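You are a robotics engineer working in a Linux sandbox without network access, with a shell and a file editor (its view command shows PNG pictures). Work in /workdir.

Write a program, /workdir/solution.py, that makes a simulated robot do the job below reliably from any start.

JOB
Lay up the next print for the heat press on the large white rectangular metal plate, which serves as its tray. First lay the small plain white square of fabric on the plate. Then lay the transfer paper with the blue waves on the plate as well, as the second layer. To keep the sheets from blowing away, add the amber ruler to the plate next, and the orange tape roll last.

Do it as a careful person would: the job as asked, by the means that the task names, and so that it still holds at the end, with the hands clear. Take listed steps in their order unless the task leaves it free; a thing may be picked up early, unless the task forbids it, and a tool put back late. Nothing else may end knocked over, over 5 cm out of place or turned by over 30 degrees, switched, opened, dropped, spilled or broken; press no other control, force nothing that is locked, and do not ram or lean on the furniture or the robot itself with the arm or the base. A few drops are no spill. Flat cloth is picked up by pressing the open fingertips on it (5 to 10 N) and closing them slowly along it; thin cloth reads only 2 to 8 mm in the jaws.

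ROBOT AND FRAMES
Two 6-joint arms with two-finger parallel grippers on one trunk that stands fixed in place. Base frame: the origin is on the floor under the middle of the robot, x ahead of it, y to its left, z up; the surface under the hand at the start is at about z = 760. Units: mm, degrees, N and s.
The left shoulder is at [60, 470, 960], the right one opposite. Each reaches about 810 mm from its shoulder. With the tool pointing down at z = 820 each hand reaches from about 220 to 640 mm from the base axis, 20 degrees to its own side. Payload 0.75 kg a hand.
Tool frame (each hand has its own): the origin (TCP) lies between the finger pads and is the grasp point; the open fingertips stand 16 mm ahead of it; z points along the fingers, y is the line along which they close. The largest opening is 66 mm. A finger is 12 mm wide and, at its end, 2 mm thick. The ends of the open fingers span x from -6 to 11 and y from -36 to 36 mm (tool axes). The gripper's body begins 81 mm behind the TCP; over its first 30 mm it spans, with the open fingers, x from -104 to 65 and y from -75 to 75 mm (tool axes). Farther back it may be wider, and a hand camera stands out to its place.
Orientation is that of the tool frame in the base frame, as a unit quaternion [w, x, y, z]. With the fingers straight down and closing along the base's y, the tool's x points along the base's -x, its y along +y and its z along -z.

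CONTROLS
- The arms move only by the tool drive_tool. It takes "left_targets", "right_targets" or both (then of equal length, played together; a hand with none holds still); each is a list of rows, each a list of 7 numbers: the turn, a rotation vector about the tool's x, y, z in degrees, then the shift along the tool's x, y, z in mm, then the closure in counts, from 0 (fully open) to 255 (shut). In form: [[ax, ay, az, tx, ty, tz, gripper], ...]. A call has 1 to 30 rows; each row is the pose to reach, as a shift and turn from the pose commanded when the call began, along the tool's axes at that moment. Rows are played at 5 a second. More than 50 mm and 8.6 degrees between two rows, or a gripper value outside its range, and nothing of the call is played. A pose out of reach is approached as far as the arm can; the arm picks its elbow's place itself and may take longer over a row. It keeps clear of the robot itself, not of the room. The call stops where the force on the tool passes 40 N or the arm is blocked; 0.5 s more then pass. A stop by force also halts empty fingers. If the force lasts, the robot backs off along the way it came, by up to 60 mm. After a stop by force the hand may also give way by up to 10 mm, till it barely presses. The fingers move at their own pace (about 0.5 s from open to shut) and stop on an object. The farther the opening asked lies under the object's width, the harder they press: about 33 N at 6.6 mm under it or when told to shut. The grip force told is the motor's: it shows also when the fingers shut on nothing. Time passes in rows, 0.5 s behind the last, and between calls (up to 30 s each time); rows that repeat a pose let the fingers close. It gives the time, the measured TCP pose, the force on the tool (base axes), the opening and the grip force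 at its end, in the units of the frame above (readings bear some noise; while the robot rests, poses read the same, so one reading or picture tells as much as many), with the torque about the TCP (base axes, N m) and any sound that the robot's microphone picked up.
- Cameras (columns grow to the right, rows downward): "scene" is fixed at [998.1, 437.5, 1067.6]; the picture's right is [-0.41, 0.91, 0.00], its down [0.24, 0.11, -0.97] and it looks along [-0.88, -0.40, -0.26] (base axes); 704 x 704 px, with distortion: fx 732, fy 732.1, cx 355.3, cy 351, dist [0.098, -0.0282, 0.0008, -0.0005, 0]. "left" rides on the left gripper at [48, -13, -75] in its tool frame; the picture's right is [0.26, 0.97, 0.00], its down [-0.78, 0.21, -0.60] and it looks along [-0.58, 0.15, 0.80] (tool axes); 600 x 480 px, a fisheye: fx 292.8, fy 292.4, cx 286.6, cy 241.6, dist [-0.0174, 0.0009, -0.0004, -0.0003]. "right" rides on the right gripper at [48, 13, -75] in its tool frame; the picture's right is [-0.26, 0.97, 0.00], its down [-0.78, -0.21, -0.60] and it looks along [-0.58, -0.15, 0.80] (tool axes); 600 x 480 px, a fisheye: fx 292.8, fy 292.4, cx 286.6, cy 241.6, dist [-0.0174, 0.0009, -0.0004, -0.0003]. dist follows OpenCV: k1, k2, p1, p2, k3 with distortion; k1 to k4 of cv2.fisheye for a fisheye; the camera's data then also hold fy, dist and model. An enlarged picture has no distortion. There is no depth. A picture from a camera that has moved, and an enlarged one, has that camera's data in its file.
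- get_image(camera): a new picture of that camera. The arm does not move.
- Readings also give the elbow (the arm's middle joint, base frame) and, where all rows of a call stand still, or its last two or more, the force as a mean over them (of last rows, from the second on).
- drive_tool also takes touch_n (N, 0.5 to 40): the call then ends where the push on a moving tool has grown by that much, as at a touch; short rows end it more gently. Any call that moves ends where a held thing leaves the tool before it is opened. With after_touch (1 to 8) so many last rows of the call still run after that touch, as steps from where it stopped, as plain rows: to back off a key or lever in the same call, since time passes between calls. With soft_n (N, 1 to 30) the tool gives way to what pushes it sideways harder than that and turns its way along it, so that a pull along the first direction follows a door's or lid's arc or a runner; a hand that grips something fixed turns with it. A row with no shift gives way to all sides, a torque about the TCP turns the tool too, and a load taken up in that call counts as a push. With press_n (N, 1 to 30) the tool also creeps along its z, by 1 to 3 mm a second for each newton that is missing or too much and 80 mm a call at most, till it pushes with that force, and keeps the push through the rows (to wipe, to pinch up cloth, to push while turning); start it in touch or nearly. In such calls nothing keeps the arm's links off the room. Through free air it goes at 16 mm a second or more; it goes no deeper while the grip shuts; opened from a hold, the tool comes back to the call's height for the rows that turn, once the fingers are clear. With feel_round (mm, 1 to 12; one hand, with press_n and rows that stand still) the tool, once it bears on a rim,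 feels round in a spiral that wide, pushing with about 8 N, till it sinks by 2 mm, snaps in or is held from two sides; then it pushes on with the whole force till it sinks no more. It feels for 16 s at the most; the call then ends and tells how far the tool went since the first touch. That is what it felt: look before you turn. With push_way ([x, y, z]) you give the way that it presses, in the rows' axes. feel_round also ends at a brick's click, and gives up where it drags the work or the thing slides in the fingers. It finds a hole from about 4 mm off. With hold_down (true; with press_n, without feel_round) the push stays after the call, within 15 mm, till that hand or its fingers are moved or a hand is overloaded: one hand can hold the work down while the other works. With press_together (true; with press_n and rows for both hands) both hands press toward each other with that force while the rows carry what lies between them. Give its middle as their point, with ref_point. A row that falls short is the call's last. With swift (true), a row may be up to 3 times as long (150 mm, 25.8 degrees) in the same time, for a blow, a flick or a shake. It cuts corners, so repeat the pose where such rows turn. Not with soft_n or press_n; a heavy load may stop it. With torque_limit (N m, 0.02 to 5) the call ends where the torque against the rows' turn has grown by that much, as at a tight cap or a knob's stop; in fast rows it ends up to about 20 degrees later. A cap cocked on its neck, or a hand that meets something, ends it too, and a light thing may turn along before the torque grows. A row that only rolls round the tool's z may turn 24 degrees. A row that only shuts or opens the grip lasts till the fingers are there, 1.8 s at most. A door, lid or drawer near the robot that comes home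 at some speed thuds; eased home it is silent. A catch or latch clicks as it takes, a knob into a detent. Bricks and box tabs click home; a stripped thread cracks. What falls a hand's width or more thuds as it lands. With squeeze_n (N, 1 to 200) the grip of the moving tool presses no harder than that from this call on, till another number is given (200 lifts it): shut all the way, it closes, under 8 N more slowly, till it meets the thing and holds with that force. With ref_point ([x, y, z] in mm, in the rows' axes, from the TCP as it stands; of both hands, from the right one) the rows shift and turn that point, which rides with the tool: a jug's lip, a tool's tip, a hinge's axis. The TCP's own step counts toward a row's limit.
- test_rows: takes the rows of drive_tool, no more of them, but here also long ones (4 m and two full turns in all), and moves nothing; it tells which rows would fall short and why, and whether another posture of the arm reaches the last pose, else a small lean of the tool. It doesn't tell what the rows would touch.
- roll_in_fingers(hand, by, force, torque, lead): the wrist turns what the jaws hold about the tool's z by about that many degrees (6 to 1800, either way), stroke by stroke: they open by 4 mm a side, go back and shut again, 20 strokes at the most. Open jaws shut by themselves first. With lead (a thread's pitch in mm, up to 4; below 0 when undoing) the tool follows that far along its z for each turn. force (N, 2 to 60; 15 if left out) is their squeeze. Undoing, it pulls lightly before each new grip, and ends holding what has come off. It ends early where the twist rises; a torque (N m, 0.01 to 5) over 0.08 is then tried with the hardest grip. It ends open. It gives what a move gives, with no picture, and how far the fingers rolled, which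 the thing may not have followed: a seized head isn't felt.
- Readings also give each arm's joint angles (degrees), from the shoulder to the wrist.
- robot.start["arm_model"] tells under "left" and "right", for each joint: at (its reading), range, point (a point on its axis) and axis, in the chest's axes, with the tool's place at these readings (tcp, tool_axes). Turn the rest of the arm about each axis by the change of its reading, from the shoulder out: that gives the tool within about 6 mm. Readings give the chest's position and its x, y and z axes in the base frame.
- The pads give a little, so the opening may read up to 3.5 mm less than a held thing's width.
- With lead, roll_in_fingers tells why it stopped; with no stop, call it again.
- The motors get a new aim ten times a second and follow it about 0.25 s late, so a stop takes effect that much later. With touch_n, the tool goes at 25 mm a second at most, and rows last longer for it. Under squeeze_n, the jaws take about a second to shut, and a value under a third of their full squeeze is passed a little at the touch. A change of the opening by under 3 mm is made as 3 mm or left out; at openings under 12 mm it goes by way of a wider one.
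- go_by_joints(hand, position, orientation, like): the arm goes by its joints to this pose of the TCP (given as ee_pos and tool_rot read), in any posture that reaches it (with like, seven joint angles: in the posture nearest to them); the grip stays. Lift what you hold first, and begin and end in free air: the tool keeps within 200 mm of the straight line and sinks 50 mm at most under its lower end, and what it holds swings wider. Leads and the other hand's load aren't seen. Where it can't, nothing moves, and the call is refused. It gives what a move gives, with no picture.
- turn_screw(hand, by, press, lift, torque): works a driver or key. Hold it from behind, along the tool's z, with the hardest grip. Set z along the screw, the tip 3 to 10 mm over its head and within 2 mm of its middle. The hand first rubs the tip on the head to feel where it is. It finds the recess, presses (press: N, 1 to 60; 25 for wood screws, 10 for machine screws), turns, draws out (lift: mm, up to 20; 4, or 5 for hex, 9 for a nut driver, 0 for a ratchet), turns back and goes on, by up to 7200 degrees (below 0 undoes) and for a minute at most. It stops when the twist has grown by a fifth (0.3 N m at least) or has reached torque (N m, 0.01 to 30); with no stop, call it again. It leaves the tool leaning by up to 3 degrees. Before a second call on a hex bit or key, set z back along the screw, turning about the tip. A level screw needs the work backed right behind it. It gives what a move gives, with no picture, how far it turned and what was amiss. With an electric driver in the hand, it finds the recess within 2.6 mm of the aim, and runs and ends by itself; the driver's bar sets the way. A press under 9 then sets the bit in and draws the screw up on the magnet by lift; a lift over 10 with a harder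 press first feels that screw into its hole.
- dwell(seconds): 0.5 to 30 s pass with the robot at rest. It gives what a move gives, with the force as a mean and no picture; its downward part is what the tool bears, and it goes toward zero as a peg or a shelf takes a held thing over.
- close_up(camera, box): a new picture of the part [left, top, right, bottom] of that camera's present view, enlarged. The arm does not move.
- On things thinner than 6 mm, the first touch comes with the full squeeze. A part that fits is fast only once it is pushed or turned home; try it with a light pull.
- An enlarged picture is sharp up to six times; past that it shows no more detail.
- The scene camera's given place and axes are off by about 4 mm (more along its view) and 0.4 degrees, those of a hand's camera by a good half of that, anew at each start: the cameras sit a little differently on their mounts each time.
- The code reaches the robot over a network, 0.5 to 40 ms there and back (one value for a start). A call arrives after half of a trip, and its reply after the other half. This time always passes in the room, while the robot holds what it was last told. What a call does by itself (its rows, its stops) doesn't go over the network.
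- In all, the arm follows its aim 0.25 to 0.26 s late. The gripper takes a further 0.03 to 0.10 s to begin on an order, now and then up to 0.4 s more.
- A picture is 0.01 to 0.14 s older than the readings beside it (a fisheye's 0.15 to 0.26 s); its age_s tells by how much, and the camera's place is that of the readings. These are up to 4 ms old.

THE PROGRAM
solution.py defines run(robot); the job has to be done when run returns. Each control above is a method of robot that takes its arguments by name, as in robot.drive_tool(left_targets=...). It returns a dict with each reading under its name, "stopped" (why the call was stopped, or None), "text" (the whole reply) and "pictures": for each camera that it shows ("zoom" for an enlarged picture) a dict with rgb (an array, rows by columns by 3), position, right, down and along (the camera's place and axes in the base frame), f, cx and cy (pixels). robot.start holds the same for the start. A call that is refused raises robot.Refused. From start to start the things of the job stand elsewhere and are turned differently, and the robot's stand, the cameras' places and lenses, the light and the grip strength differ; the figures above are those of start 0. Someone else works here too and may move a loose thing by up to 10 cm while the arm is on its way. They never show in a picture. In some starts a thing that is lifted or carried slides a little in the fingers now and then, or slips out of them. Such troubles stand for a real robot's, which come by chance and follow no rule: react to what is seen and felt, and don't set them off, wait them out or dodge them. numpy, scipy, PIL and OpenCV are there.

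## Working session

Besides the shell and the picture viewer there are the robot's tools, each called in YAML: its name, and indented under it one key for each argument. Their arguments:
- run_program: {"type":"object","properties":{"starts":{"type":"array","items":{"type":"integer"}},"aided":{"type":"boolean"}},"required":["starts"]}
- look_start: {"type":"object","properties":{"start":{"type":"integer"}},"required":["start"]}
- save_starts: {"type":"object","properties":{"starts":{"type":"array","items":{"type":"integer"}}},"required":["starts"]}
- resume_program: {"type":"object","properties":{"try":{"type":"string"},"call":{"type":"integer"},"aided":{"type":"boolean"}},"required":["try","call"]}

Start 0 reads:
t: 0.0
left_ee_pos: [449.1, 398.8, 961.2]
left_tool_rot: [-0.006, 0.001, 1.0, 0.001]
left_force: [-0.1, -0.4, 0.5]
left_wrist_torque: [0.02, 0.06, 0.03]
left_width: 65.9
left_finger_force: 0.1
left_joint angles: [10.4, 9.8, 0.0, 96.5, 0.0, 74.4, 10.3]
left_elbow: [167.9, 450.1, 1245.1]
right_ee_pos: [349.4, -53.1, 974.4]
right_tool_rot: [-0.004, -0.001, 1.0, -0.006]
right_force: [0.5, -0.3, 0.0]
right_wrist_torque: [0.01, -0.05, 0.01]
right_width: 65.9
right_finger_force: 0.0
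right_joint angles: [55.2, 32.2, 0.0, 59.3, 0.0, 89.3, 55.1]
right_elbow: [179.9, -296.9, 1181.9]
chest position: [0.0, 0.0, 960.1]
chest axes: [[1.0, -0.0002, 0.0], [0.0002, 1.0, 0.0], [0.0, 0.0, 1.0]]
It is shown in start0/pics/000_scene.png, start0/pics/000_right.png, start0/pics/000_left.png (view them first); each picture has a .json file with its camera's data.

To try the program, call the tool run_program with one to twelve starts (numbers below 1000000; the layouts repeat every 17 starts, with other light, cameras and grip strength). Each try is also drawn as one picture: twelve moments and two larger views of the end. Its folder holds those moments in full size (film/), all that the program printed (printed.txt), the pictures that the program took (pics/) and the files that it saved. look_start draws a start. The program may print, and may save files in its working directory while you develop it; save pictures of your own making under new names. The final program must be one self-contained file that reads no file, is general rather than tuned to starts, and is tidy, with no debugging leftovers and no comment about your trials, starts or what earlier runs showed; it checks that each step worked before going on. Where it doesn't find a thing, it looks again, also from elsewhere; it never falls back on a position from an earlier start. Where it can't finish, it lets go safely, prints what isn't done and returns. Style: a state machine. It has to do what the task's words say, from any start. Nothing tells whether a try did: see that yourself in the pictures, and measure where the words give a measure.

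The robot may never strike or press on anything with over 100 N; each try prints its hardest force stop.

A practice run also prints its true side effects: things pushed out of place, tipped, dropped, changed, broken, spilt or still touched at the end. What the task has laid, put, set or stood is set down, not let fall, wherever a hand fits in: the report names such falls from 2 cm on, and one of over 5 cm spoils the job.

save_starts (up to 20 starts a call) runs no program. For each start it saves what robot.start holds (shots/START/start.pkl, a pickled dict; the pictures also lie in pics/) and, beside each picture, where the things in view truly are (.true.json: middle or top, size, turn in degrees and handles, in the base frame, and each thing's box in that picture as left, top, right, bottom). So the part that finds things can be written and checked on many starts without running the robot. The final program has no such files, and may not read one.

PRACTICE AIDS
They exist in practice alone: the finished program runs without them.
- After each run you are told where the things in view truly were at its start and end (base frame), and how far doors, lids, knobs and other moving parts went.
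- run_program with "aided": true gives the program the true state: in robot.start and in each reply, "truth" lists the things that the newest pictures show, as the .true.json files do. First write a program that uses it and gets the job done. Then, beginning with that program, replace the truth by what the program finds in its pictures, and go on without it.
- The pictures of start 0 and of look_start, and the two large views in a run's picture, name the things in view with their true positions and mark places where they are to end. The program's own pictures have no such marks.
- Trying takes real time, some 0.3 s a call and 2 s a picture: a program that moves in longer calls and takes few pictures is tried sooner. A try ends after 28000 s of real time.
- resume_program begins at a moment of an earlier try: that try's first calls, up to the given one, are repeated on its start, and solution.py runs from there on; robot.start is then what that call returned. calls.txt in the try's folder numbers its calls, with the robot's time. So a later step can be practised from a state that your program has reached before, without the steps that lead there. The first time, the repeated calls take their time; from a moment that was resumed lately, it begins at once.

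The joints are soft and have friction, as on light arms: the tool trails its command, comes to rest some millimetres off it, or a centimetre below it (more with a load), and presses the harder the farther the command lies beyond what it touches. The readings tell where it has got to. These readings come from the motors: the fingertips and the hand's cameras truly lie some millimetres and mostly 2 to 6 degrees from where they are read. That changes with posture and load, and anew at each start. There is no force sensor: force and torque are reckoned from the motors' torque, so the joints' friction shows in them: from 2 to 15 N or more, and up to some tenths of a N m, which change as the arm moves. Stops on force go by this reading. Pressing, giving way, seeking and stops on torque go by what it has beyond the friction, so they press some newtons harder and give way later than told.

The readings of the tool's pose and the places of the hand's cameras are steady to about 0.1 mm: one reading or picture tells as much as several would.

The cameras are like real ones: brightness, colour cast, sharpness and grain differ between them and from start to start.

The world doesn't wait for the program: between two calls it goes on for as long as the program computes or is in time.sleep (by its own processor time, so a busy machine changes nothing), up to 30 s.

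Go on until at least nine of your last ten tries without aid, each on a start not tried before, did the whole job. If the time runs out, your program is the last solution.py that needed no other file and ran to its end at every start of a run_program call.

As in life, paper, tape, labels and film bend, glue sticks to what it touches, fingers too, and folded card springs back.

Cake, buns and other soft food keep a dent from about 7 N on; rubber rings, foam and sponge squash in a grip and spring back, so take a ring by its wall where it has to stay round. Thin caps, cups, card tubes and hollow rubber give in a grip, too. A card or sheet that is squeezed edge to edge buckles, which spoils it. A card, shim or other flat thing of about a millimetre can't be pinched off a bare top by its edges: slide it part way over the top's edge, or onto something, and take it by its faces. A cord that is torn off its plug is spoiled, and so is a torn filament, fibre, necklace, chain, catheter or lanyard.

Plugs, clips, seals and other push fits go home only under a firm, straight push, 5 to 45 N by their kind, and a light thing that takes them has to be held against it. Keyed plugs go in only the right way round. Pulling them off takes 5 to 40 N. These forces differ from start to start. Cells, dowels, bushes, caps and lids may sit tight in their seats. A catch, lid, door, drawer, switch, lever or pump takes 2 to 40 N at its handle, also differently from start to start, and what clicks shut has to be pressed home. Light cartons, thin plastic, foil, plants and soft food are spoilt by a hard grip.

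```bash
cd /workdir; ls -laR . | head -50; cat start0/pics/*.json; python3 -c "import cv2, scipy, numpy, PIL; print(cv2.__version__, scipy.__version__, numpy.__version__, PIL.__version__)"; nproc; free -g
```

```text
.:
total 16
drwxr-xr-x  4 agent agent 4096 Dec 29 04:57 .
drwxr-xr-x 22 root  root  4096 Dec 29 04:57 ..
drwxr-xr-x  2 agent agent 4096 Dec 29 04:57 pics
drwxr-xr-x  3 agent agent 4096 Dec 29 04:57 start0

./pics:
total 8
drwxr-xr-x 2 agent agent 4096 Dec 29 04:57 .
drwxr-xr-x 4 agent agent 4096 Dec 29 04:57 ..

./start0:
total 12
drwxr-xr-x 3 agent agent 4096 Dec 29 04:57 .
drwxr-xr-x 4 agent agent 4096 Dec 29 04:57 ..
drwxr-xr-x 2 agent agent 4096 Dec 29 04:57 pics

./start0/pics:
total 1420
drwxr-xr-x 2 agent agent   4096 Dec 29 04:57 .
drwxr-xr-x 3 agent agent   4096 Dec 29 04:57 ..
-rw-r--r-- 1 agent agent    274 Jan  1  1970 000_left.json
-rw-r--r-- 1 agent agent 319056 Jan  1  1970 000_left.png
-rw-r--r-- 1 agent agent    275 Jan  1  1970 000_right.json
-rw-r--r-- 1 agent agent 387658 Jan  1  1970 000_right.png
-rw-r--r-- 1 agent agent    272 Jan  1  1970 000_scene.json
-rw-r--r-- 1 agent agent 724558 Jan  1  1970 000_scene.png
{"position": [401.7, 386.3, 1037.7], "right": [-0.2539, 0.9672, 0.0044], "down": [0.7825, 0.2027, 0.5888], "along": [0.5687, 0.1529, -0.8083], "f": 292.8, "cx": 286.6, "cy": 241.6, "fy": 292.4, "dist": [-0.0174, 0.0009, -0.0004, -0.0003], "model": "fisheye", "age_s": 0.207}{"position": [301.7, -40.0, 1050.8], "right": [0.2552, 0.9668, -0.0136], "down": [0.7802, -0.1976, 0.5934], "along": [0.571, -0.1621, -0.8047], "f": 292.8, "cx": 286.6, "cy": 241.6, "fy": 292.4, "dist": [-0.0174, 0.0009, -0.0004, -0.0003], "model": "fisheye", "age_s": 0.191}{"position": [998.1, 437.5, 1067.6], "right": [-0.415, 0.9098, 0.0], "down": [0.2354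, 0.1074, -0.9659], "along": [-0.8788, -0.4009, -0.2588], "f": 732.0, "cx": 355.3, "cy": 351.0, "fy": 732.1, "dist": [0.098, -0.0282, 0.0008, -0.0005, 0], "model": "radial", "age_s": 0.02}4.12.0 1.16.1 2.3.5 12.3.0
2
               total        used        free      shared  buff/cache   available
Mem:               3           0           3           0           0           3
Swap:              0           0           0
```

View /workdir/start0/pics/000_scene.png

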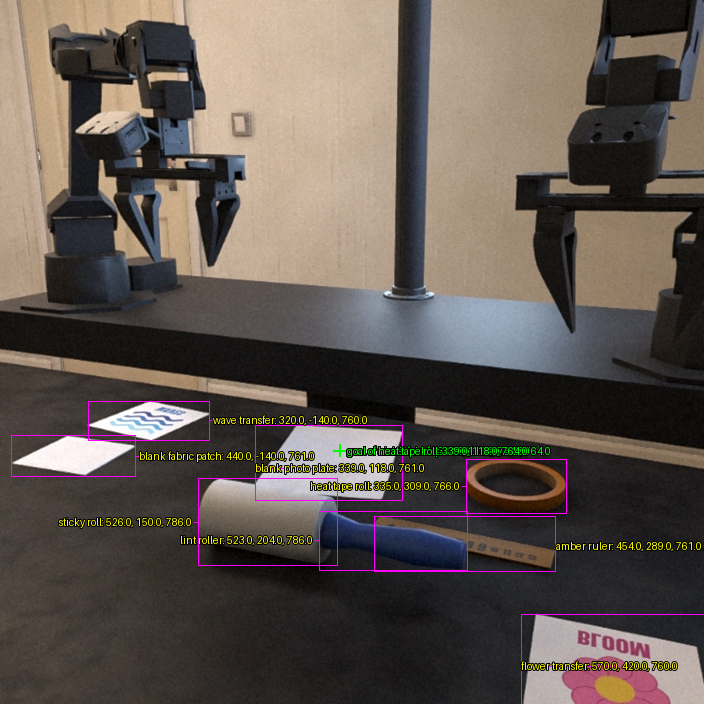

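View /workdir/start0/pics/000_right.png

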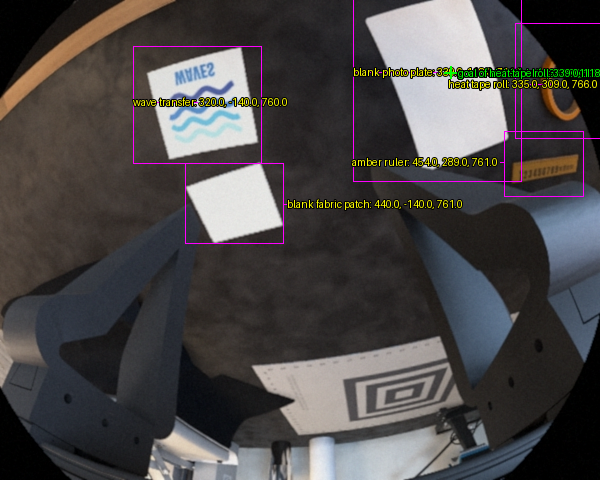

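View /workdir/start0/pics/000_left.png

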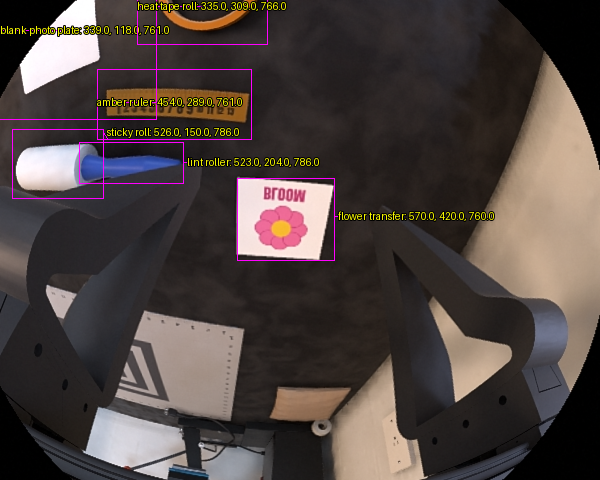

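save_starts:
  starts: [0,1,2,3,4,5,6,7,8,9,10,11,12,13,14,15,16]

```text
shots/0: start.pkl, pics/000_scene.true.json, pics/000_right.true.json, pics/000_left.true.json
shots/1: start.pkl, pics/000_scene.true.json, pics/000_right.true.json, pics/000_left.true.json
shots/2: start.pkl, pics/000_scene.true.json, pics/000_right.true.json, pics/000_left.true.json
shots/3: start.pkl, pics/000_scene.true.json, pics/000_right.true.json, pics/000_left.true.json
shots/4: start.pkl, pics/000_scene.true.json, pics/000_right.true.json, pics/000_left.true.json
shots/5: start.pkl, pics/000_scene.true.json, pics/000_right.true.json, pics/000_left.true.json
shots/6: start.pkl, pics/000_scene.true.json, pics/000_right.true.json, pics/000_left.true.json
shots/7: start.pkl, pics/000_scene.true.json, pics/000_right.true.json, pics/000_left.true.json
shots/8: start.pkl, pics/000_scene.true.json, pics/000_right.true.json, pics/000_left.true.json
shots/9: start.pkl, pics/000_scene.true.json, pics/000_right.true.json, pics/000_left.true.json
shots/10: start.pkl, pics/000_scene.true.json, pics/000_right.true.json, pics/000_left.true.json
shots/11: start.pkl, pics/000_scene.true.json, pics/000_right.true.json, pics/000_left.true.json
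shots/12: start.pkl, pics/000_scene.true.json, pics/000_right.true.json, pics/000_left.true.json
shots/13: start.pkl, pics/000_scene.true.json, pics/000_right.true.json, pics/000_left.true.json
shots/14: start.pkl, pics/000_scene.true.json, pics/000_right.true.json, pics/000_left.true.json
shots/15: start.pkl, pics/000_scene.true.json, pics/000_right.true.json, pics/000_left.true.json
shots/16: start.pkl, pics/000_scene.true.json, pics/000_right.true.json, pics/000_left.true.json
```

```bash
cd /workdir; ls shots/0 shots/0/pics; cat shots/0/pics/000_scene.true.json; echo; python3 -c "
import pickle
d=pickle.load(open('shots/0/start.pkl','rb'))
for k,v in d.items():
    if k=='pictures':
        for c,p in v.items():
            print(c,{kk:(vv if kk!='rgb' else vv.shape) for kk,vv in p.items()})
    else: print(k,repr(v))
"
```

```text
shots/0:
pics
start.pkl

shots/0/pics:
000_left.json
000_left.png
000_left.true.json
000_right.json
000_right.png
000_right.true.json
000_scene.json
000_scene.png
000_scene.true.json
{"time_s": 0.0, "things": [{"name": "blank fabric patch", "centre": [440.0, -140.0, 761.0], "corners": [[483.0, -182.0, 761.0], [477.0, -92.0, 761.0], [397.0, -98.0, 761.0], [403.0, -188.0, 761.0]], "top_z": 761.0, "own_corners": [[397.0, -98.0, 761.0], [403.0, -188.0, 761.0], [483.0, -182.0, 761.0], [477.0, -92.0, 761.0]], "lies_open": 1.0, "box": [11, 435, 135, 476]}, {"name": "blank photo plate", "centre": [339.0, 118.0, 761.0], "size": [127.0, 178.0, 1.0], "yaw": 104.0, "tilt": 0, "foot_top_z": [760.0, 761.0], "box": [255, 425, 402, 500]}, {"name": "wave transfer", "centre": [320.0, -140.0, 760.0], "corners": [[374.0, -95.0, 760.0], [275.0, -86.0, 760.0], [266.0, -186.0, 760.0], [365.0, -194.0, 760.0]], "top_z": 760.0, "own_corners": [[275.0, -86.0, 760.0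], [266.0, -186.0, 760.0], [365.0, -194.0, 760.0], [374.0, -95.0, 760.0]], "lies_open": 1.0, "box": [88, 401, 209, 440]}, {"name": "amber ruler", "centre": [454.0, 289.0, 761.0], "size": [150.0, 28.0, 3.0], "yaw": 92.0, "tilt": 0, "foot_top_z": [760.0, 763.0], "box": [374, 516, 555, 571]}, {"name": "heat tape roll", "centre": [335.0, 309.0, 766.0], "size": [92.0, 92.0, 12.0], "yaw": -4.0, "tilt": 0, "foot_top_z": [760.0, 772.0], "box": [466, 459, 566, 513]}, {"name": "flower transfer", "centre": [570.0, 420.0, 760.0], "corners": [[625.0, 375.0, 760.0], [615.0, 475.0, 760.0], [515.0, 464.0, 760.0], [526.0, 365.0, 760.0]], "top_z": 760.0, "own_corners": [[515.0, 464.0, 760.0], [526.0, 365.0, 760.0], [625.0, 375.0, 760.0], [615.0, 475.0, 760.0]], "lies_open": 1.0, "box": [521, 614, 709, 714]}, {"name": "lint roller", "centre": [523.0, 204.0, 786.0], "size": [216.0, 29.0, 29.0], "yaw": -86.0, "tilt": 6, "foot_top_z": [770.0, 801.0], "handles": [[519.0, 260.0, 786.0]], "box": [319, 511, 467, 570]}, {"name": "sticky roll", "centre": [526.0, 150.0, 786.0], "moves": "turns", "axis": [0.07, -1.0, 0.0], "pivot": [526.0, 150.0, 786.0], "now": 0.0, "shut_open": [0.0, 360.0], "box": [198, 478, 337, 565]}]}
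stopped None
text 't: 0.0\nleft_ee_pos: [449.1, 398.8, 961.2]\nleft_tool_rot: [-0.006, 0.001, 1.0, 0.001]\nleft_force: [-0.1, -0.4, 0.5]\nleft_wrist_torque: [0.02, 0.06, 0.03]\nleft_width: 65.9\nleft_finger_force: 0.1\nleft_joint angles: [10.4, 9.8, 0.0, 96.5, 0.0, 74.4, 10.3]\nleft_elbow: [167.9, 450.1, 1245.1]\nright_ee_pos: [349.4, -53.1, 974.4]\nright_tool_rot: [-0.004, -0.001, 1.0, -0.006]\nright_force: [0.5, -0.3, 0.0]\nright_wrist_torque: [0.01, -0.05, 0.01]\nright_width: 65.9\nright_finger_force: 0.0\nright_joint angles: [55.2, 32.2, 0.0, 59.3, 0.0, 89.3, 55.1]\nright_elbow: [179.9, -296.9, 1181.9]\nchest position: [0.0, 0.0, 960.1]\nchest axes: [[1.0, -0.0002, 0.0], [0.0002, 1.0, 0.0], [0.0, 0.0, 1.0]]'
t 0.0
left_ee_pos [449.1, 398.8, 961.2]
left_tool_rot [-0.006, 0.001, 1.0, 0.001]
left_force [-0.1, -0.4, 0.5]
left_wrist_torque [0.02, 0.06, 0.03]
left_width 65.9
left_finger_force 0.1
left_joint angles [10.4, 9.8, 0.0, 96.5, 0.0, 74.4, 10.3]
left_elbow [167.9, 450.1, 1245.1]
right_ee_pos [349.4, -53.1, 974.4]
right_tool_rot [-0.004, -0.001, 1.0, -0.006]
right_force [0.5, -0.3, 0.0]
right_wrist_torque [0.01, -0.05, 0.01]
right_width 65.9
right_finger_force 0.0
right_joint angles [55.2, 32.2, 0.0, 59.3, 0.0, 89.3, 55.1]
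right_elbow [179.9, -296.9, 1181.9]
chest position [0.0, 0.0, 960.1]
chest axes [[1.0, -0.0002, 0.0], [0.0002, 1.0, 0.0], [0.0, 0.0, 1.0]]
scene {'position': array([ 998.1,  437.5, 1067.6]), 'right': array([-0.415 ,  0.9098,  0.    ]), 'down': array([ 0.2354,  0.1074, -0.9659]), 'along': array([-0.8788, -0.4009, -0.2588]), 'f': 732.0, 'cx': 355.3, 'cy': 351.0, 'fy': 732.1, 'dist': array([ 0.098 , -0.0282,  0.0008, -0.0005,  0.    ]), 'model': 'radial', 'age_s': 0.02, 'rgb': (704, 704, 3)}
right {'position': array([ 301.7,  -40. , 1050.8]), 'right': array([ 0.2552,  0.9668, -0.0136]), 'down': array([ 0.7802, -0.1976,  0.5934]), 'along': array([ 0.571 , -0.1621, -0.8047]), 'f': 292.8, 'cx': 286.6, 'cy': 241.6, 'fy': 292.4, 'dist': array([-0.0174,  0.0009, -0.0004, -0.0003]), 'model': 'fisheye', 'age_s': 0.191, 'rgb': (480, 600, 3)}
left {'position': array([ 401.7,  386.3, 1037.7]), 'right': array([-0.2539,  0.9672,  0.0044]), 'down': array([0.7825, 0.2027, 0.5888]), 'along': array([ 0.5687,  0.1529, -0.8083]), 'f': 292.8, 'cx': 286.6, 'cy': 241.6, 'fy': 292.4, 'dist': array([-0.0174,  0.0009, -0.0004, -0.0003]), 'model': 'fisheye', 'age_s': 0.207, 'rgb': (480, 600, 3)}
arm_model {'left': {'at': [10.36, 9.84, 0.0, 96.48, -0.01, 74.39, 10.26], 'range': [[-175.0, 175.0], [-104.0, 70.0], [0.0, 0.0], [2.0, 178.0], [-175.0, 175.0], [-105.0, 126.0], [-175.0, 175.0]], 'point': [[60.0, 470.0, -48.0], [60.0, 470.0, 0.0], [60.0, 470.0, 0.0], [168.2, 450.2, 285.4], [357.0, 415.7, 229.2], [451.4, 398.4, 201.1], [450.1, 398.7, 96.3]], 'axis': [[0.0, 0.0, -1.0], [0.1799, 0.9837, 0.0], [0.0, 0.0, 0.0], [0.1799, 0.9837, 0.0], [-0.944, 0.1727, 0.2811], [0.18, 0.9837, 0.0002], [0.0123, -0.0024, 0.9999]], 'slides': [False, False, False, False, False, False, False], 'tcp': [449.0, 398.9, 1.3],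 'tool_axes': [[-0.9999, 0.0011, 0.0115], [0.0011, 1.0, 0.0024], [-0.0115, 0.0024, -0.9999]]}, 'right': {'at': [55.21, 32.23, 0.0, 59.28, 0.03, 89.33, 55.07], 'range': [[-175.0, 175.0], [-104.0, 70.0], [0.0, 0.0], [2.0, 178.0], [-175.0, 175.0], [-105.0, 126.0], [-175.0, 175.0]], 'point': [[60.0, -470.0, -48.0], [60.0, -470.0, 0.0], [60.0, -470.0, 0.0], [180.0, -297.2, 222.0], [294.1, -133.0, 216.8], [351.1, -50.9, 214.1], [350.2, -52.1, 109.4]], 'axis': [[0.0, 0.0, 1.0], [-0.8213, 0.5705, 0.0], [0.0, 0.0, 0.0], [-0.8213, 0.5705, 0.0], [0.5703, 0.821, -0.0263], [-0.8213, 0.5705, 0.0006], [-0.0088, -0.0116, -0.9999]], 'slides': [False, False, False, False, False, False, False], 'tcp': [349.4, -53.3, 14.4], 'tool_axes': [[-1.0, -0.0017, 0.008], [-0.0018, 0.9999, -0.0116], [-0.008, -0.0116, -0.9999]]}}
```

```bash
cd /workdir; mkdir -p dev; cat > dev/summ.py <<'E'
import json,pickle,numpy as np,sys
for s in range(17):
    d=pickle.load(open(f'shots/{s}/start.pkl','rb'))
    th={}
    for c in ['scene','left','right']:
        for t in json.load(open(f'shots/{s}/pics/000_{c}.true.json'))['things']:
            th.setdefault(t['name'],t).setdefault('cams',[]).append(c[0])
    print('== start',s,'L',d['left_ee_pos'],'R',d['right_ee_pos'],'scene',d['pictures']['scene']['position'],d['pictures']['scene']['along'], d['chest position'], d['chest axes'][0])
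    for n,t in sorted(th.items()):
        if 'corners' in t:
            c=np.array(t['own_corners']); e=c[1]-c[0]; e2=c[2]-c[1]
            print('   ',n,t['centre'],'sz %.0f %.0f'%(np.linalg.norm(e),np.linalg.norm(e2)),'yaw %.0f'%np.degrees(np.arctan2(e[1],e[0])),t['cams'])
        else: print('   ',n,t['centre'],t.get('size'),t.get('yaw'),t['cams'])
E
python3 dev/summ.py
python3 - <<'E'
from PIL import Image
for part,ss in enumerate([range(0,6),range(6,12),range(12,17)]):
    W=Image.new('RGB',(3*600,2*600))
    for i,s in enumerate(ss):
        W.paste(Image.open(f'/workdir/shots/{s}/pics/000_scene.png').resize((600,600)),((i%3)*600,(i//3)*600))
    W.save(f'/workdir/dev/scenes{part}.png')
E
```

```text
== start 0 L [449.1, 398.8, 961.2] R [349.4, -53.1, 974.4] scene [ 998.1  437.5 1067.6] [-0.8788 -0.4009 -0.2588] [0.0, 0.0, 960.1] [1.0, -0.0002, 0.0]
    amber ruler [454.0, 289.0, 761.0] [150.0, 28.0, 3.0] 92.0 ['s', 'l', 'r']
    blank fabric patch [440.0, -140.0, 761.0] sz 90 80 yaw -86 ['s', 'l', 'r']
    blank photo plate [339.0, 118.0, 761.0] [127.0, 178.0, 1.0] 104.0 ['s', 'l', 'r']
    flower transfer [570.0, 420.0, 760.0] sz 100 100 yaw -84 ['s', 'l', 'r']
    heat tape roll [335.0, 309.0, 766.0] [92.0, 92.0, 12.0] -4.0 ['s', 'l', 'r']
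    lint roller [523.0, 204.0, 786.0] [216.0, 29.0, 29.0] -86.0 ['s', 'l', 'r']
    sticky roll [526.0, 150.0, 786.0] None None ['s', 'l', 'r']
    wave transfer [320.0, -140.0, 760.0] sz 100 99 yaw -95 ['s', 'l', 'r']
== start 1 L [444.3, 350.6, 966.8] R [289.7, -11.2, 1043.6] scene [1115.2   75.9 1057.9] [-0.953   0.1965 -0.2307] [0.1, 0.0, 960.0] [1.0, -0.0002, 0.0]
    amber ruler [435.0, 509.0, 761.0] [150.0, 28.0, 3.0] -166.0 ['s', 'l', 'r']
    blank fabric patch [490.0, -40.0, 761.0] sz 90 80 yaw -86 ['s', 'l', 'r']
    blank photo plate [401.0, 129.0, 761.0] [127.0, 178.0, 1.0] 114.0 ['s', 'l', 'r']
    flower transfer [620.0, 520.0, 760.0] sz 100 100 yaw -84 ['s', 'l', 'r']
    heat tape roll [356.0, 376.0, 766.0] [92.0, 92.0, 12.0] -86.0 ['s', 'l', 'r']
    lint roller [573.0, 322.0, 786.0] [216.0, 29.0, 29.0] -86.0 ['s', 'l', 'r']
    sticky roll [576.0, 268.0, 786.0] None None ['s', 'l', 'r']
    wave transfer [370.0, -40.0, 760.0] sz 100 99 yaw -95 ['s', 'l', 'r']
== start 2 L [453.4, 284.5, 982.7] R [333.8, -118.3, 999.0] scene [1042.2 -293.1 1068.3] [-0.8191  0.5066 -0.2691] [-0.0, 0.0, 959.9] [1.0, -0.0002, 0.0]
    amber ruler [582.0, 220.0, 761.0] [150.0, 28.0, 3.0] -90.0 ['s', 'l', 'r']
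    blank fabric patch [490.0, -90.0, 761.0] sz 90 80 yaw -86 ['s', 'l', 'r']
    blank photo plate [512.0, 50.0, 761.0] [127.0, 178.0, 1.0] -90.0 ['s', 'l', 'r']
    flower transfer [620.0, 470.0, 760.0] sz 100 100 yaw -84 ['s', 'l', 'r']
    heat tape roll [489.0, 180.0, 766.0] [92.0, 92.0, 12.0] 37.0 ['s', 'l', 'r']
    lint roller [685.0, 110.0, 786.0] [216.0, 29.0, 29.0] -86.0 ['s', 'l', 'r']
    sticky roll [688.0, 56.0, 786.0] None None ['s', 'l', 'r']
    wave transfer [370.0, -90.0, 760.0] sz 100 99 yaw -95 ['s', 'l', 'r']
== start 3 L [359.1, 452.8, 962.8] R [287.1, 32.3, 912.9] scene [ 504.7 -520.4 1091.6] [-0.2715  0.9059 -0.3251] [0.1, 0.1, 960.2] [1.0, -0.0002, 0.0]
    amber ruler [438.0, 559.0, 761.0] [150.0, 28.0, 3.0] -124.0 ['s', 'l', 'r']
    blank fabric patch [490.0, -40.0, 761.0] sz 90 80 yaw -86 ['s', 'l', 'r']
    blank photo plate [346.0, 215.0, 761.0] [127.0, 178.0, 1.0] -11.0 ['s', 'l', 'r']
    flower transfer [620.0, 520.0, 760.0] sz 100 100 yaw -84 ['s', 'l', 'r']
    heat tape roll [332.0, 423.0, 766.0] [92.0, 92.0, 12.0] -46.0 ['s', 'l', 'r']
    lint roller [573.0, 329.0, 786.0] [216.0, 29.0, 29.0] -86.0 ['s', 'l', 'r']
    sticky roll [576.0, 275.0, 786.0] None None ['s', 'l', 'r']
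    wave transfer [370.0, -40.0, 760.0] sz 100 99 yaw -95 ['s', 'l', 'r']
== start 4 L [372.8, 188.6, 974.1] R [339.2, -101.9, 997.8] scene [ 936.9 -242.3 1140.8] [-0.8304  0.4063 -0.3812] [-0.1, -0.1, 960.1] [1.0, 0.0, 0.0]
    amber ruler [416.0, 234.0, 761.0] [150.0, 28.0, 3.0] -151.0 ['s', 'l', 'r']
    blank fabric patch [440.0, -140.0, 761.0] sz 90 80 yaw -86 ['s', 'l', 'r']
    blank photo plate [339.0, 19.0, 761.0] [127.0, 178.0, 1.0] 122.0 ['s', 'l', 'r']
    flower transfer [570.0, 420.0, 760.0] sz 100 100 yaw -84 ['s', 'l', 'r']
    heat tape roll [255.0, 268.0, 766.0] [92.0, 92.0, 12.0] 37.0 ['s', 'l', 'r']
    lint roller [523.0, 106.0, 786.0] [216.0, 29.0, 29.0] -86.0 ['s', 'l', 'r']
    sticky roll [526.0, 52.0, 786.0] None None ['s', 'l', 'r']
    wave transfer [320.0, -140.0, 760.0] sz 99 99 yaw -95 ['s', 'l', 'r']
== start 5 L [355.1, 297.2, 973.2] R [289.9, -8.0, 1043.1] scene [1074.2  -19.2 1104. ] [-0.8996  0.31   -0.3076] [0.1, 0.0, 960.1] [1.0, -0.0002, 0.0]
    amber ruler [440.0, 492.0, 761.0] [150.0, 28.0, 3.0] -42.0 ['s', 'l', 'r']
    blank fabric patch [490.0, -40.0, 761.0] sz 90 80 yaw -86 ['s', 'l', 'r']
    blank photo plate [389.0, 114.0, 761.0] [127.0, 178.0, 1.0] 82.0 ['s', 'l', 'r']
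    flower transfer [620.0, 520.0, 760.0] sz 100 100 yaw -84 ['s', 'l', 'r']
    heat tape roll [395.0, 283.0, 766.0] [92.0, 92.0, 12.0] -12.0 ['s', 'l', 'r']
    lint roller [573.0, 247.0, 786.0] [216.0, 29.0, 29.0] -86.0 ['s', 'l', 'r']
    sticky roll [576.0, 193.0, 786.0] None None ['s', 'l', 'r']
    wave transfer [370.0, -40.0, 760.0] sz 100 99 yaw -95 ['s', 'l', 'r']
== start 6 L [383.4, 359.2, 965.8] R [351.9, -28.7, 962.0] scene [ 993.6  336.5 1193.4] [-0.862  -0.2498 -0.4411] [0.1, 0.0, 960.1] [1.0, -0.0002, 0.0]
    amber ruler [498.0, 255.0, 761.0] [150.0, 28.0, 3.0] -80.0 ['s', 'l', 'r']
    blank fabric patch [490.0, -40.0, 761.0] sz 90 80 yaw -86 ['s', 'l', 'r']
    blank photo plate [367.0, 104.0, 761.0] [127.0, 178.0, 1.0] 72.0 ['s', 'l', 'r']
    flower transfer [620.0, 520.0, 760.0] sz 100 100 yaw -84 ['s', 'l', 'r']
    heat tape roll [351.0, 292.0, 766.0] [92.0, 92.0, 12.0] 173.0 ['s', 'l', 'r']
    lint roller [616.0, 160.0, 786.0] [216.0, 29.0, 29.0] -86.0 ['s', 'l', 'r']
    sticky roll [619.0, 106.0, 786.0] None None ['s', 'l', 'r']
    wave transfer [370.0, -40.0, 760.0] sz 100 99 yaw -95 ['s', 'l', 'r']
== start 7 L [341.5, 361.6, 970.3] R [352.8, -17.4, 962.7] scene [1062.3  118.8 1157.9] [-0.9201  0.1265 -0.3706] [0.0, 0.1, 960.0] [1.0, 0.0, 0.0]
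    amber ruler [437.0, 456.0, 761.0] [150.0, 28.0, 3.0] -33.0 ['s', 'l', 'r']
    blank fabric patch [440.0, -40.0, 761.0] sz 90 80 yaw -86 ['s', 'l', 'r']
    blank photo plate [385.0, 150.0, 761.0] [127.0, 178.0, 1.0] 74.0 ['s', 'l', 'r']
    flower transfer [570.0, 520.0, 760.0] sz 100 100 yaw -84 ['s', 'l', 'r']
    heat tape roll [254.0, 387.0, 766.0] [92.0, 92.0, 12.0] -177.0 ['s', 'l', 'r']
    lint roller [523.0, 225.0, 786.0] [216.0, 29.0, 29.0] -86.0 ['s', 'l', 'r']
    sticky roll [526.0, 171.0, 786.0] None None ['s', 'l', 'r']
    wave transfer [320.0, -40.0, 760.0] sz 99 99 yaw -95 ['s', 'l', 'r']
== start 8 L [445.4, 302.1, 1001.3] R [403.2, -109.1, 956.6] scene [ 141.1 -586.1 1073.3] [ 0.2984  0.914  -0.275 ] [0.2, -0.0, 960.0] [1.0, -0.0002, 0.0]
    amber ruler [501.0, 220.0, 761.0] [150.0, 28.0, 3.0] -90.0 ['s', 'l', 'r']
    blank fabric patch [440.0, -90.0, 761.0] sz 90 80 yaw -86 ['s', 'l', 'r']
    blank photo plate [431.0, 50.0, 761.0] [127.0, 178.0, 1.0] -90.0 ['s', 'l', 'r']
    flower transfer [570.0, 470.0, 760.0] sz 100 100 yaw -84 ['s', 'l', 'r']
    heat tape roll [362.0, 201.0, 766.0] [92.0, 92.0, 12.0] 175.0 ['s', 'l', 'r']
    lint roller [604.0, 110.0, 786.0] [216.0, 29.0, 29.0] -86.0 ['s', 'l', 'r']
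    sticky roll [607.0, 56.0, 786.0] None None ['s', 'l', 'r']
    wave transfer [320.0, -90.0, 760.0] sz 100 99 yaw -95 ['s', 'l', 'r']
== start 9 L [410.7, 283.7, 1029.0] R [404.8, -101.9, 943.9] scene [ 893.8 -772.  1165.1] [-0.5028  0.8173 -0.2813] [-0.0, -0.1, 960.1] [1.0, 0.0, 0.0]
    amber ruler [425.0, 323.0, 761.0] [150.0, 28.0, 3.0] 21.0 ['s', 'l', 'r']
    blank fabric patch [440.0, -90.0, 761.0] sz 90 80 yaw -86 ['s', 'l', 'r']
    blank photo plate [439.0, 51.0, 761.0] [127.0, 178.0, 1.0] 81.0 ['s', 'l', 'r']
    flower transfer [570.0, 470.0, 760.0] sz 100 100 yaw -84 ['s', 'l', 'r']
    heat tape roll [249.0, 213.0, 766.0] [92.0, 92.0, 12.0] 136.0 ['s', 'l', 'r']
    lint roller [586.0, 110.0, 786.0] [216.0, 29.0, 29.0] -86.0 ['s', 'l', 'r']
    sticky roll [589.0, 56.0, 786.0] None None ['s', 'l', 'r']
    wave transfer [320.0, -90.0, 760.0] sz 99 99 yaw -95 ['s', 'l', 'r']
== start 10 L [375.9, 183.4, 1009.1] R [387.3, -157.1, 967.0] scene [ 994.4 -242.7 1124.8] [-0.8339  0.4245 -0.3528] [0.0, 0.2, 960.0] [1.0, -0.0002, 0.0]
    amber ruler [468.0, 295.0, 761.0] [150.0, 28.0, 3.0] -19.0 ['s', 'l', 'r']
    blank fabric patch [490.0, -90.0, 761.0] sz 90 80 yaw -86 ['s', 'l', 'r']
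    blank photo plate [447.0, 50.0, 761.0] [127.0, 178.0, 1.0] -90.0 ['s', 'l', 'r']
    flower transfer [620.0, 470.0, 760.0] sz 100 100 yaw -84 ['s', 'l', 'r']
    heat tape roll [437.0, 181.0, 766.0] [92.0, 92.0, 12.0] -81.0 ['s', 'l', 'r']
    lint roller [620.0, 110.0, 786.0] [216.0, 29.0, 29.0] -86.0 ['s', 'l', 'r']
    sticky roll [623.0, 56.0, 786.0] None None ['s', 'l', 'r']
    wave transfer [370.0, -90.0, 760.0] sz 100 99 yaw -95 ['s', 'l', 'r']
== start 11 L [373.5, 188.5, 963.9] R [283.2, -62.6, 1023.0] scene [ 995.3  488.8 1069.3] [-0.839  -0.4753 -0.265 ] [0.1, -0.0, 960.0] [1.0, -0.0002, 0.0]
    amber ruler [442.0, 324.0, 761.0] [150.0, 28.0, 3.0] -143.0 ['s', 'l', 'r']
    blank fabric patch [440.0, -140.0, 761.0] sz 90 80 yaw -86 ['s', 'l', 'r']
    blank photo plate [426.0, 43.0, 761.0] [127.0, 178.0, 1.0] 89.0 ['s', 'l', 'r']
    flower transfer [570.0, 420.0, 760.0] sz 100 100 yaw -84 ['s', 'l', 'r']
    heat tape roll [287.0, 267.0, 766.0] [92.0, 92.0, 12.0] -113.0 ['s', 'l', 'r']
    lint roller [523.0, 153.0, 786.0] [216.0, 29.0, 29.0] -86.0 ['s', 'l', 'r']
    sticky roll [526.0, 99.0, 786.0] None None ['s', 'l', 'r']
    wave transfer [320.0, -140.0, 760.0] sz 100 99 yaw -95 ['s', 'l', 'r']
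== start 12 L [406.8, 214.6, 988.7] R [336.1, -111.6, 1027.7] scene [1077.4 -241.  1104.3] [-0.8395  0.4487 -0.3064] [0.1, -0.0, 960.0] [1.0, 0.0, 0.0]
    amber ruler [618.0, 220.0, 761.0] [150.0, 28.0, 3.0] -90.0 ['s', 'l', 'r']
    blank fabric patch [490.0, -90.0, 761.0] sz 90 80 yaw -86 ['s', 'l', 'r']
    blank photo plate [467.0, 55.0, 761.0] [127.0, 178.0, 1.0] -77.0 ['s', 'l', 'r']
    flower transfer [620.0, 470.0, 760.0] sz 100 100 yaw -84 ['s', 'l', 'r']
    heat tape roll [476.0, 234.0, 766.0] [92.0, 92.0, 12.0] -7.0 ['s', 'l', 'r']
    lint roller [721.0, 110.0, 786.0] [216.0, 29.0, 29.0] -86.0 ['s', 'l', 'r']
    sticky roll [724.0, 56.0, 786.0] None None ['s', 'l', 'r']
    wave transfer [370.0, -90.0, 760.0] sz 99 99 yaw -95 ['s', 'l', 'r']
== start 13 L [401.8, 441.9, 951.5] R [288.9, -19.5, 913.7] scene [ 868.4 -278.3 1134.2] [-0.6997  0.6061 -0.3784] [0.0, 0.1, 959.8] [1.0, -0.0002, 0.0]
    amber ruler [370.0, 464.0, 761.0] [150.0, 28.0, 3.0] 154.0 ['s', 'l', 'r']
    blank fabric patch [440.0, -40.0, 761.0] sz 90 80 yaw -86 ['s', 'l', 'r']
    blank photo plate [383.0, 147.0, 761.0] [127.0, 178.0, 1.0] 76.0 ['s', 'l', 'r']
    flower transfer [570.0, 520.0, 760.0] sz 100 100 yaw -84 ['s', 'l', 'r']
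    heat tape roll [287.0, 307.0, 766.0] [92.0, 92.0, 12.0] 104.0 ['s', 'l', 'r']
    lint roller [523.0, 232.0, 786.0] [216.0, 29.0, 29.0] -86.0 ['s', 'l', 'r']
    sticky roll [526.0, 178.0, 786.0] None None ['s', 'l', 'r']
    wave transfer [320.0, -40.0, 760.0] sz 100 99 yaw -95 ['s', 'l', 'r']
== start 14 L [378.2, 178.2, 963.3] R [325.3, -138.8, 1000.5] scene [1068.9  -28.8 1166.5] [-0.9004  0.1218 -0.4177] [-0.1, -0.0, 959.9] [1.0, 0.0, 0.0]
    amber ruler [544.0, 170.0, 761.0] [150.0, 28.0, 3.0] -90.0 ['s', 'l', 'r']
    blank fabric patch [440.0, -140.0, 761.0] sz 90 80 yaw -86 ['s', 'l', 'r']
    blank photo plate [474.0, 0.0, 761.0] [127.0, 178.0, 1.0] -90.0 ['s', 'l', 'r']
    flower transfer [570.0, 420.0, 760.0] sz 100 100 yaw -84 ['s', 'l', 'r']
    heat tape roll [440.0, 186.0, 766.0] [92.0, 92.0, 12.0] -70.0 ['s', 'l', 'r']
    lint roller [647.0, 60.0, 786.0] [216.0, 29.0, 29.0] -86.0 ['s', 'l', 'r']
    sticky roll [650.0, 6.0, 786.0] None None ['s', 'l', 'r']
    wave transfer [320.0, -140.0, 760.0] sz 99 99 yaw -95 ['s', 'l', 'r']
== start 15 L [386.5, 159.5, 985.1] R [340.2, -98.4, 996.6] scene [ 796.3 -470.  1019.2] [-0.6324  0.7443 -0.2145] [-0.0, 0.0, 960.0] [1.0, -0.0002, 0.0]
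    amber ruler [447.0, 232.0, 761.0] [150.0, 28.0, 3.0] -178.0 ['s', 'l', 'r']
    blank fabric patch [440.0, -140.0, 761.0] sz 90 80 yaw -86 ['s', 'l', 'r']
    blank photo plate [320.0, 19.0, 761.0] [127.0, 178.0, 1.0] 162.0 ['s', 'l', 'r']
    flower transfer [570.0, 420.0, 760.0] sz 100 100 yaw -84 ['s', 'l', 'r']
    heat tape roll [250.0, 270.0, 766.0] [92.0, 92.0, 12.0] -6.0 ['s', 'l', 'r']
    lint roller [523.0, 112.0, 786.0] [216.0, 29.0, 29.0] -86.0 ['s', 'l', 'r']
    sticky roll [526.0, 58.0, 786.0] None None ['s', 'l', 'r']
    wave transfer [320.0, -140.0, 760.0] sz 100 99 yaw -95 ['s', 'l', 'r']
== start 16 L [320.8, 150.8, 1031.8] R [396.1, -133.9, 975.1] scene [ 946.1  558.8 1046.2] [-0.7498 -0.6107 -0.2546] [-0.1, -0.1, 959.9] [1.0, -0.0002, 0.0]
    amber ruler [497.0, 295.0, 761.0] [150.0, 28.0, 3.0] -94.0 ['s', 'l', 'r']
    blank fabric patch [490.0, -140.0, 761.0] sz 90 80 yaw -86 ['s', 'l', 'r']
    blank photo plate [297.0, 29.0, 761.0] [127.0, 178.0, 1.0] 179.0 ['s', 'l', 'r']
    heat tape roll [371.0, 252.0, 766.0] [92.0, 92.0, 12.0] -114.0 ['s', 'l', 'r']
    lint roller [573.0, 116.0, 786.0] [216.0, 29.0, 29.0] -86.0 ['s', 'l', 'r']
    sticky roll [576.0, 62.0, 786.0] None None ['s', 'l', 'r']
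    wave transfer [370.0, -140.0, 760.0] sz 100 99 yaw -95 ['s', 'l', 'r']
```

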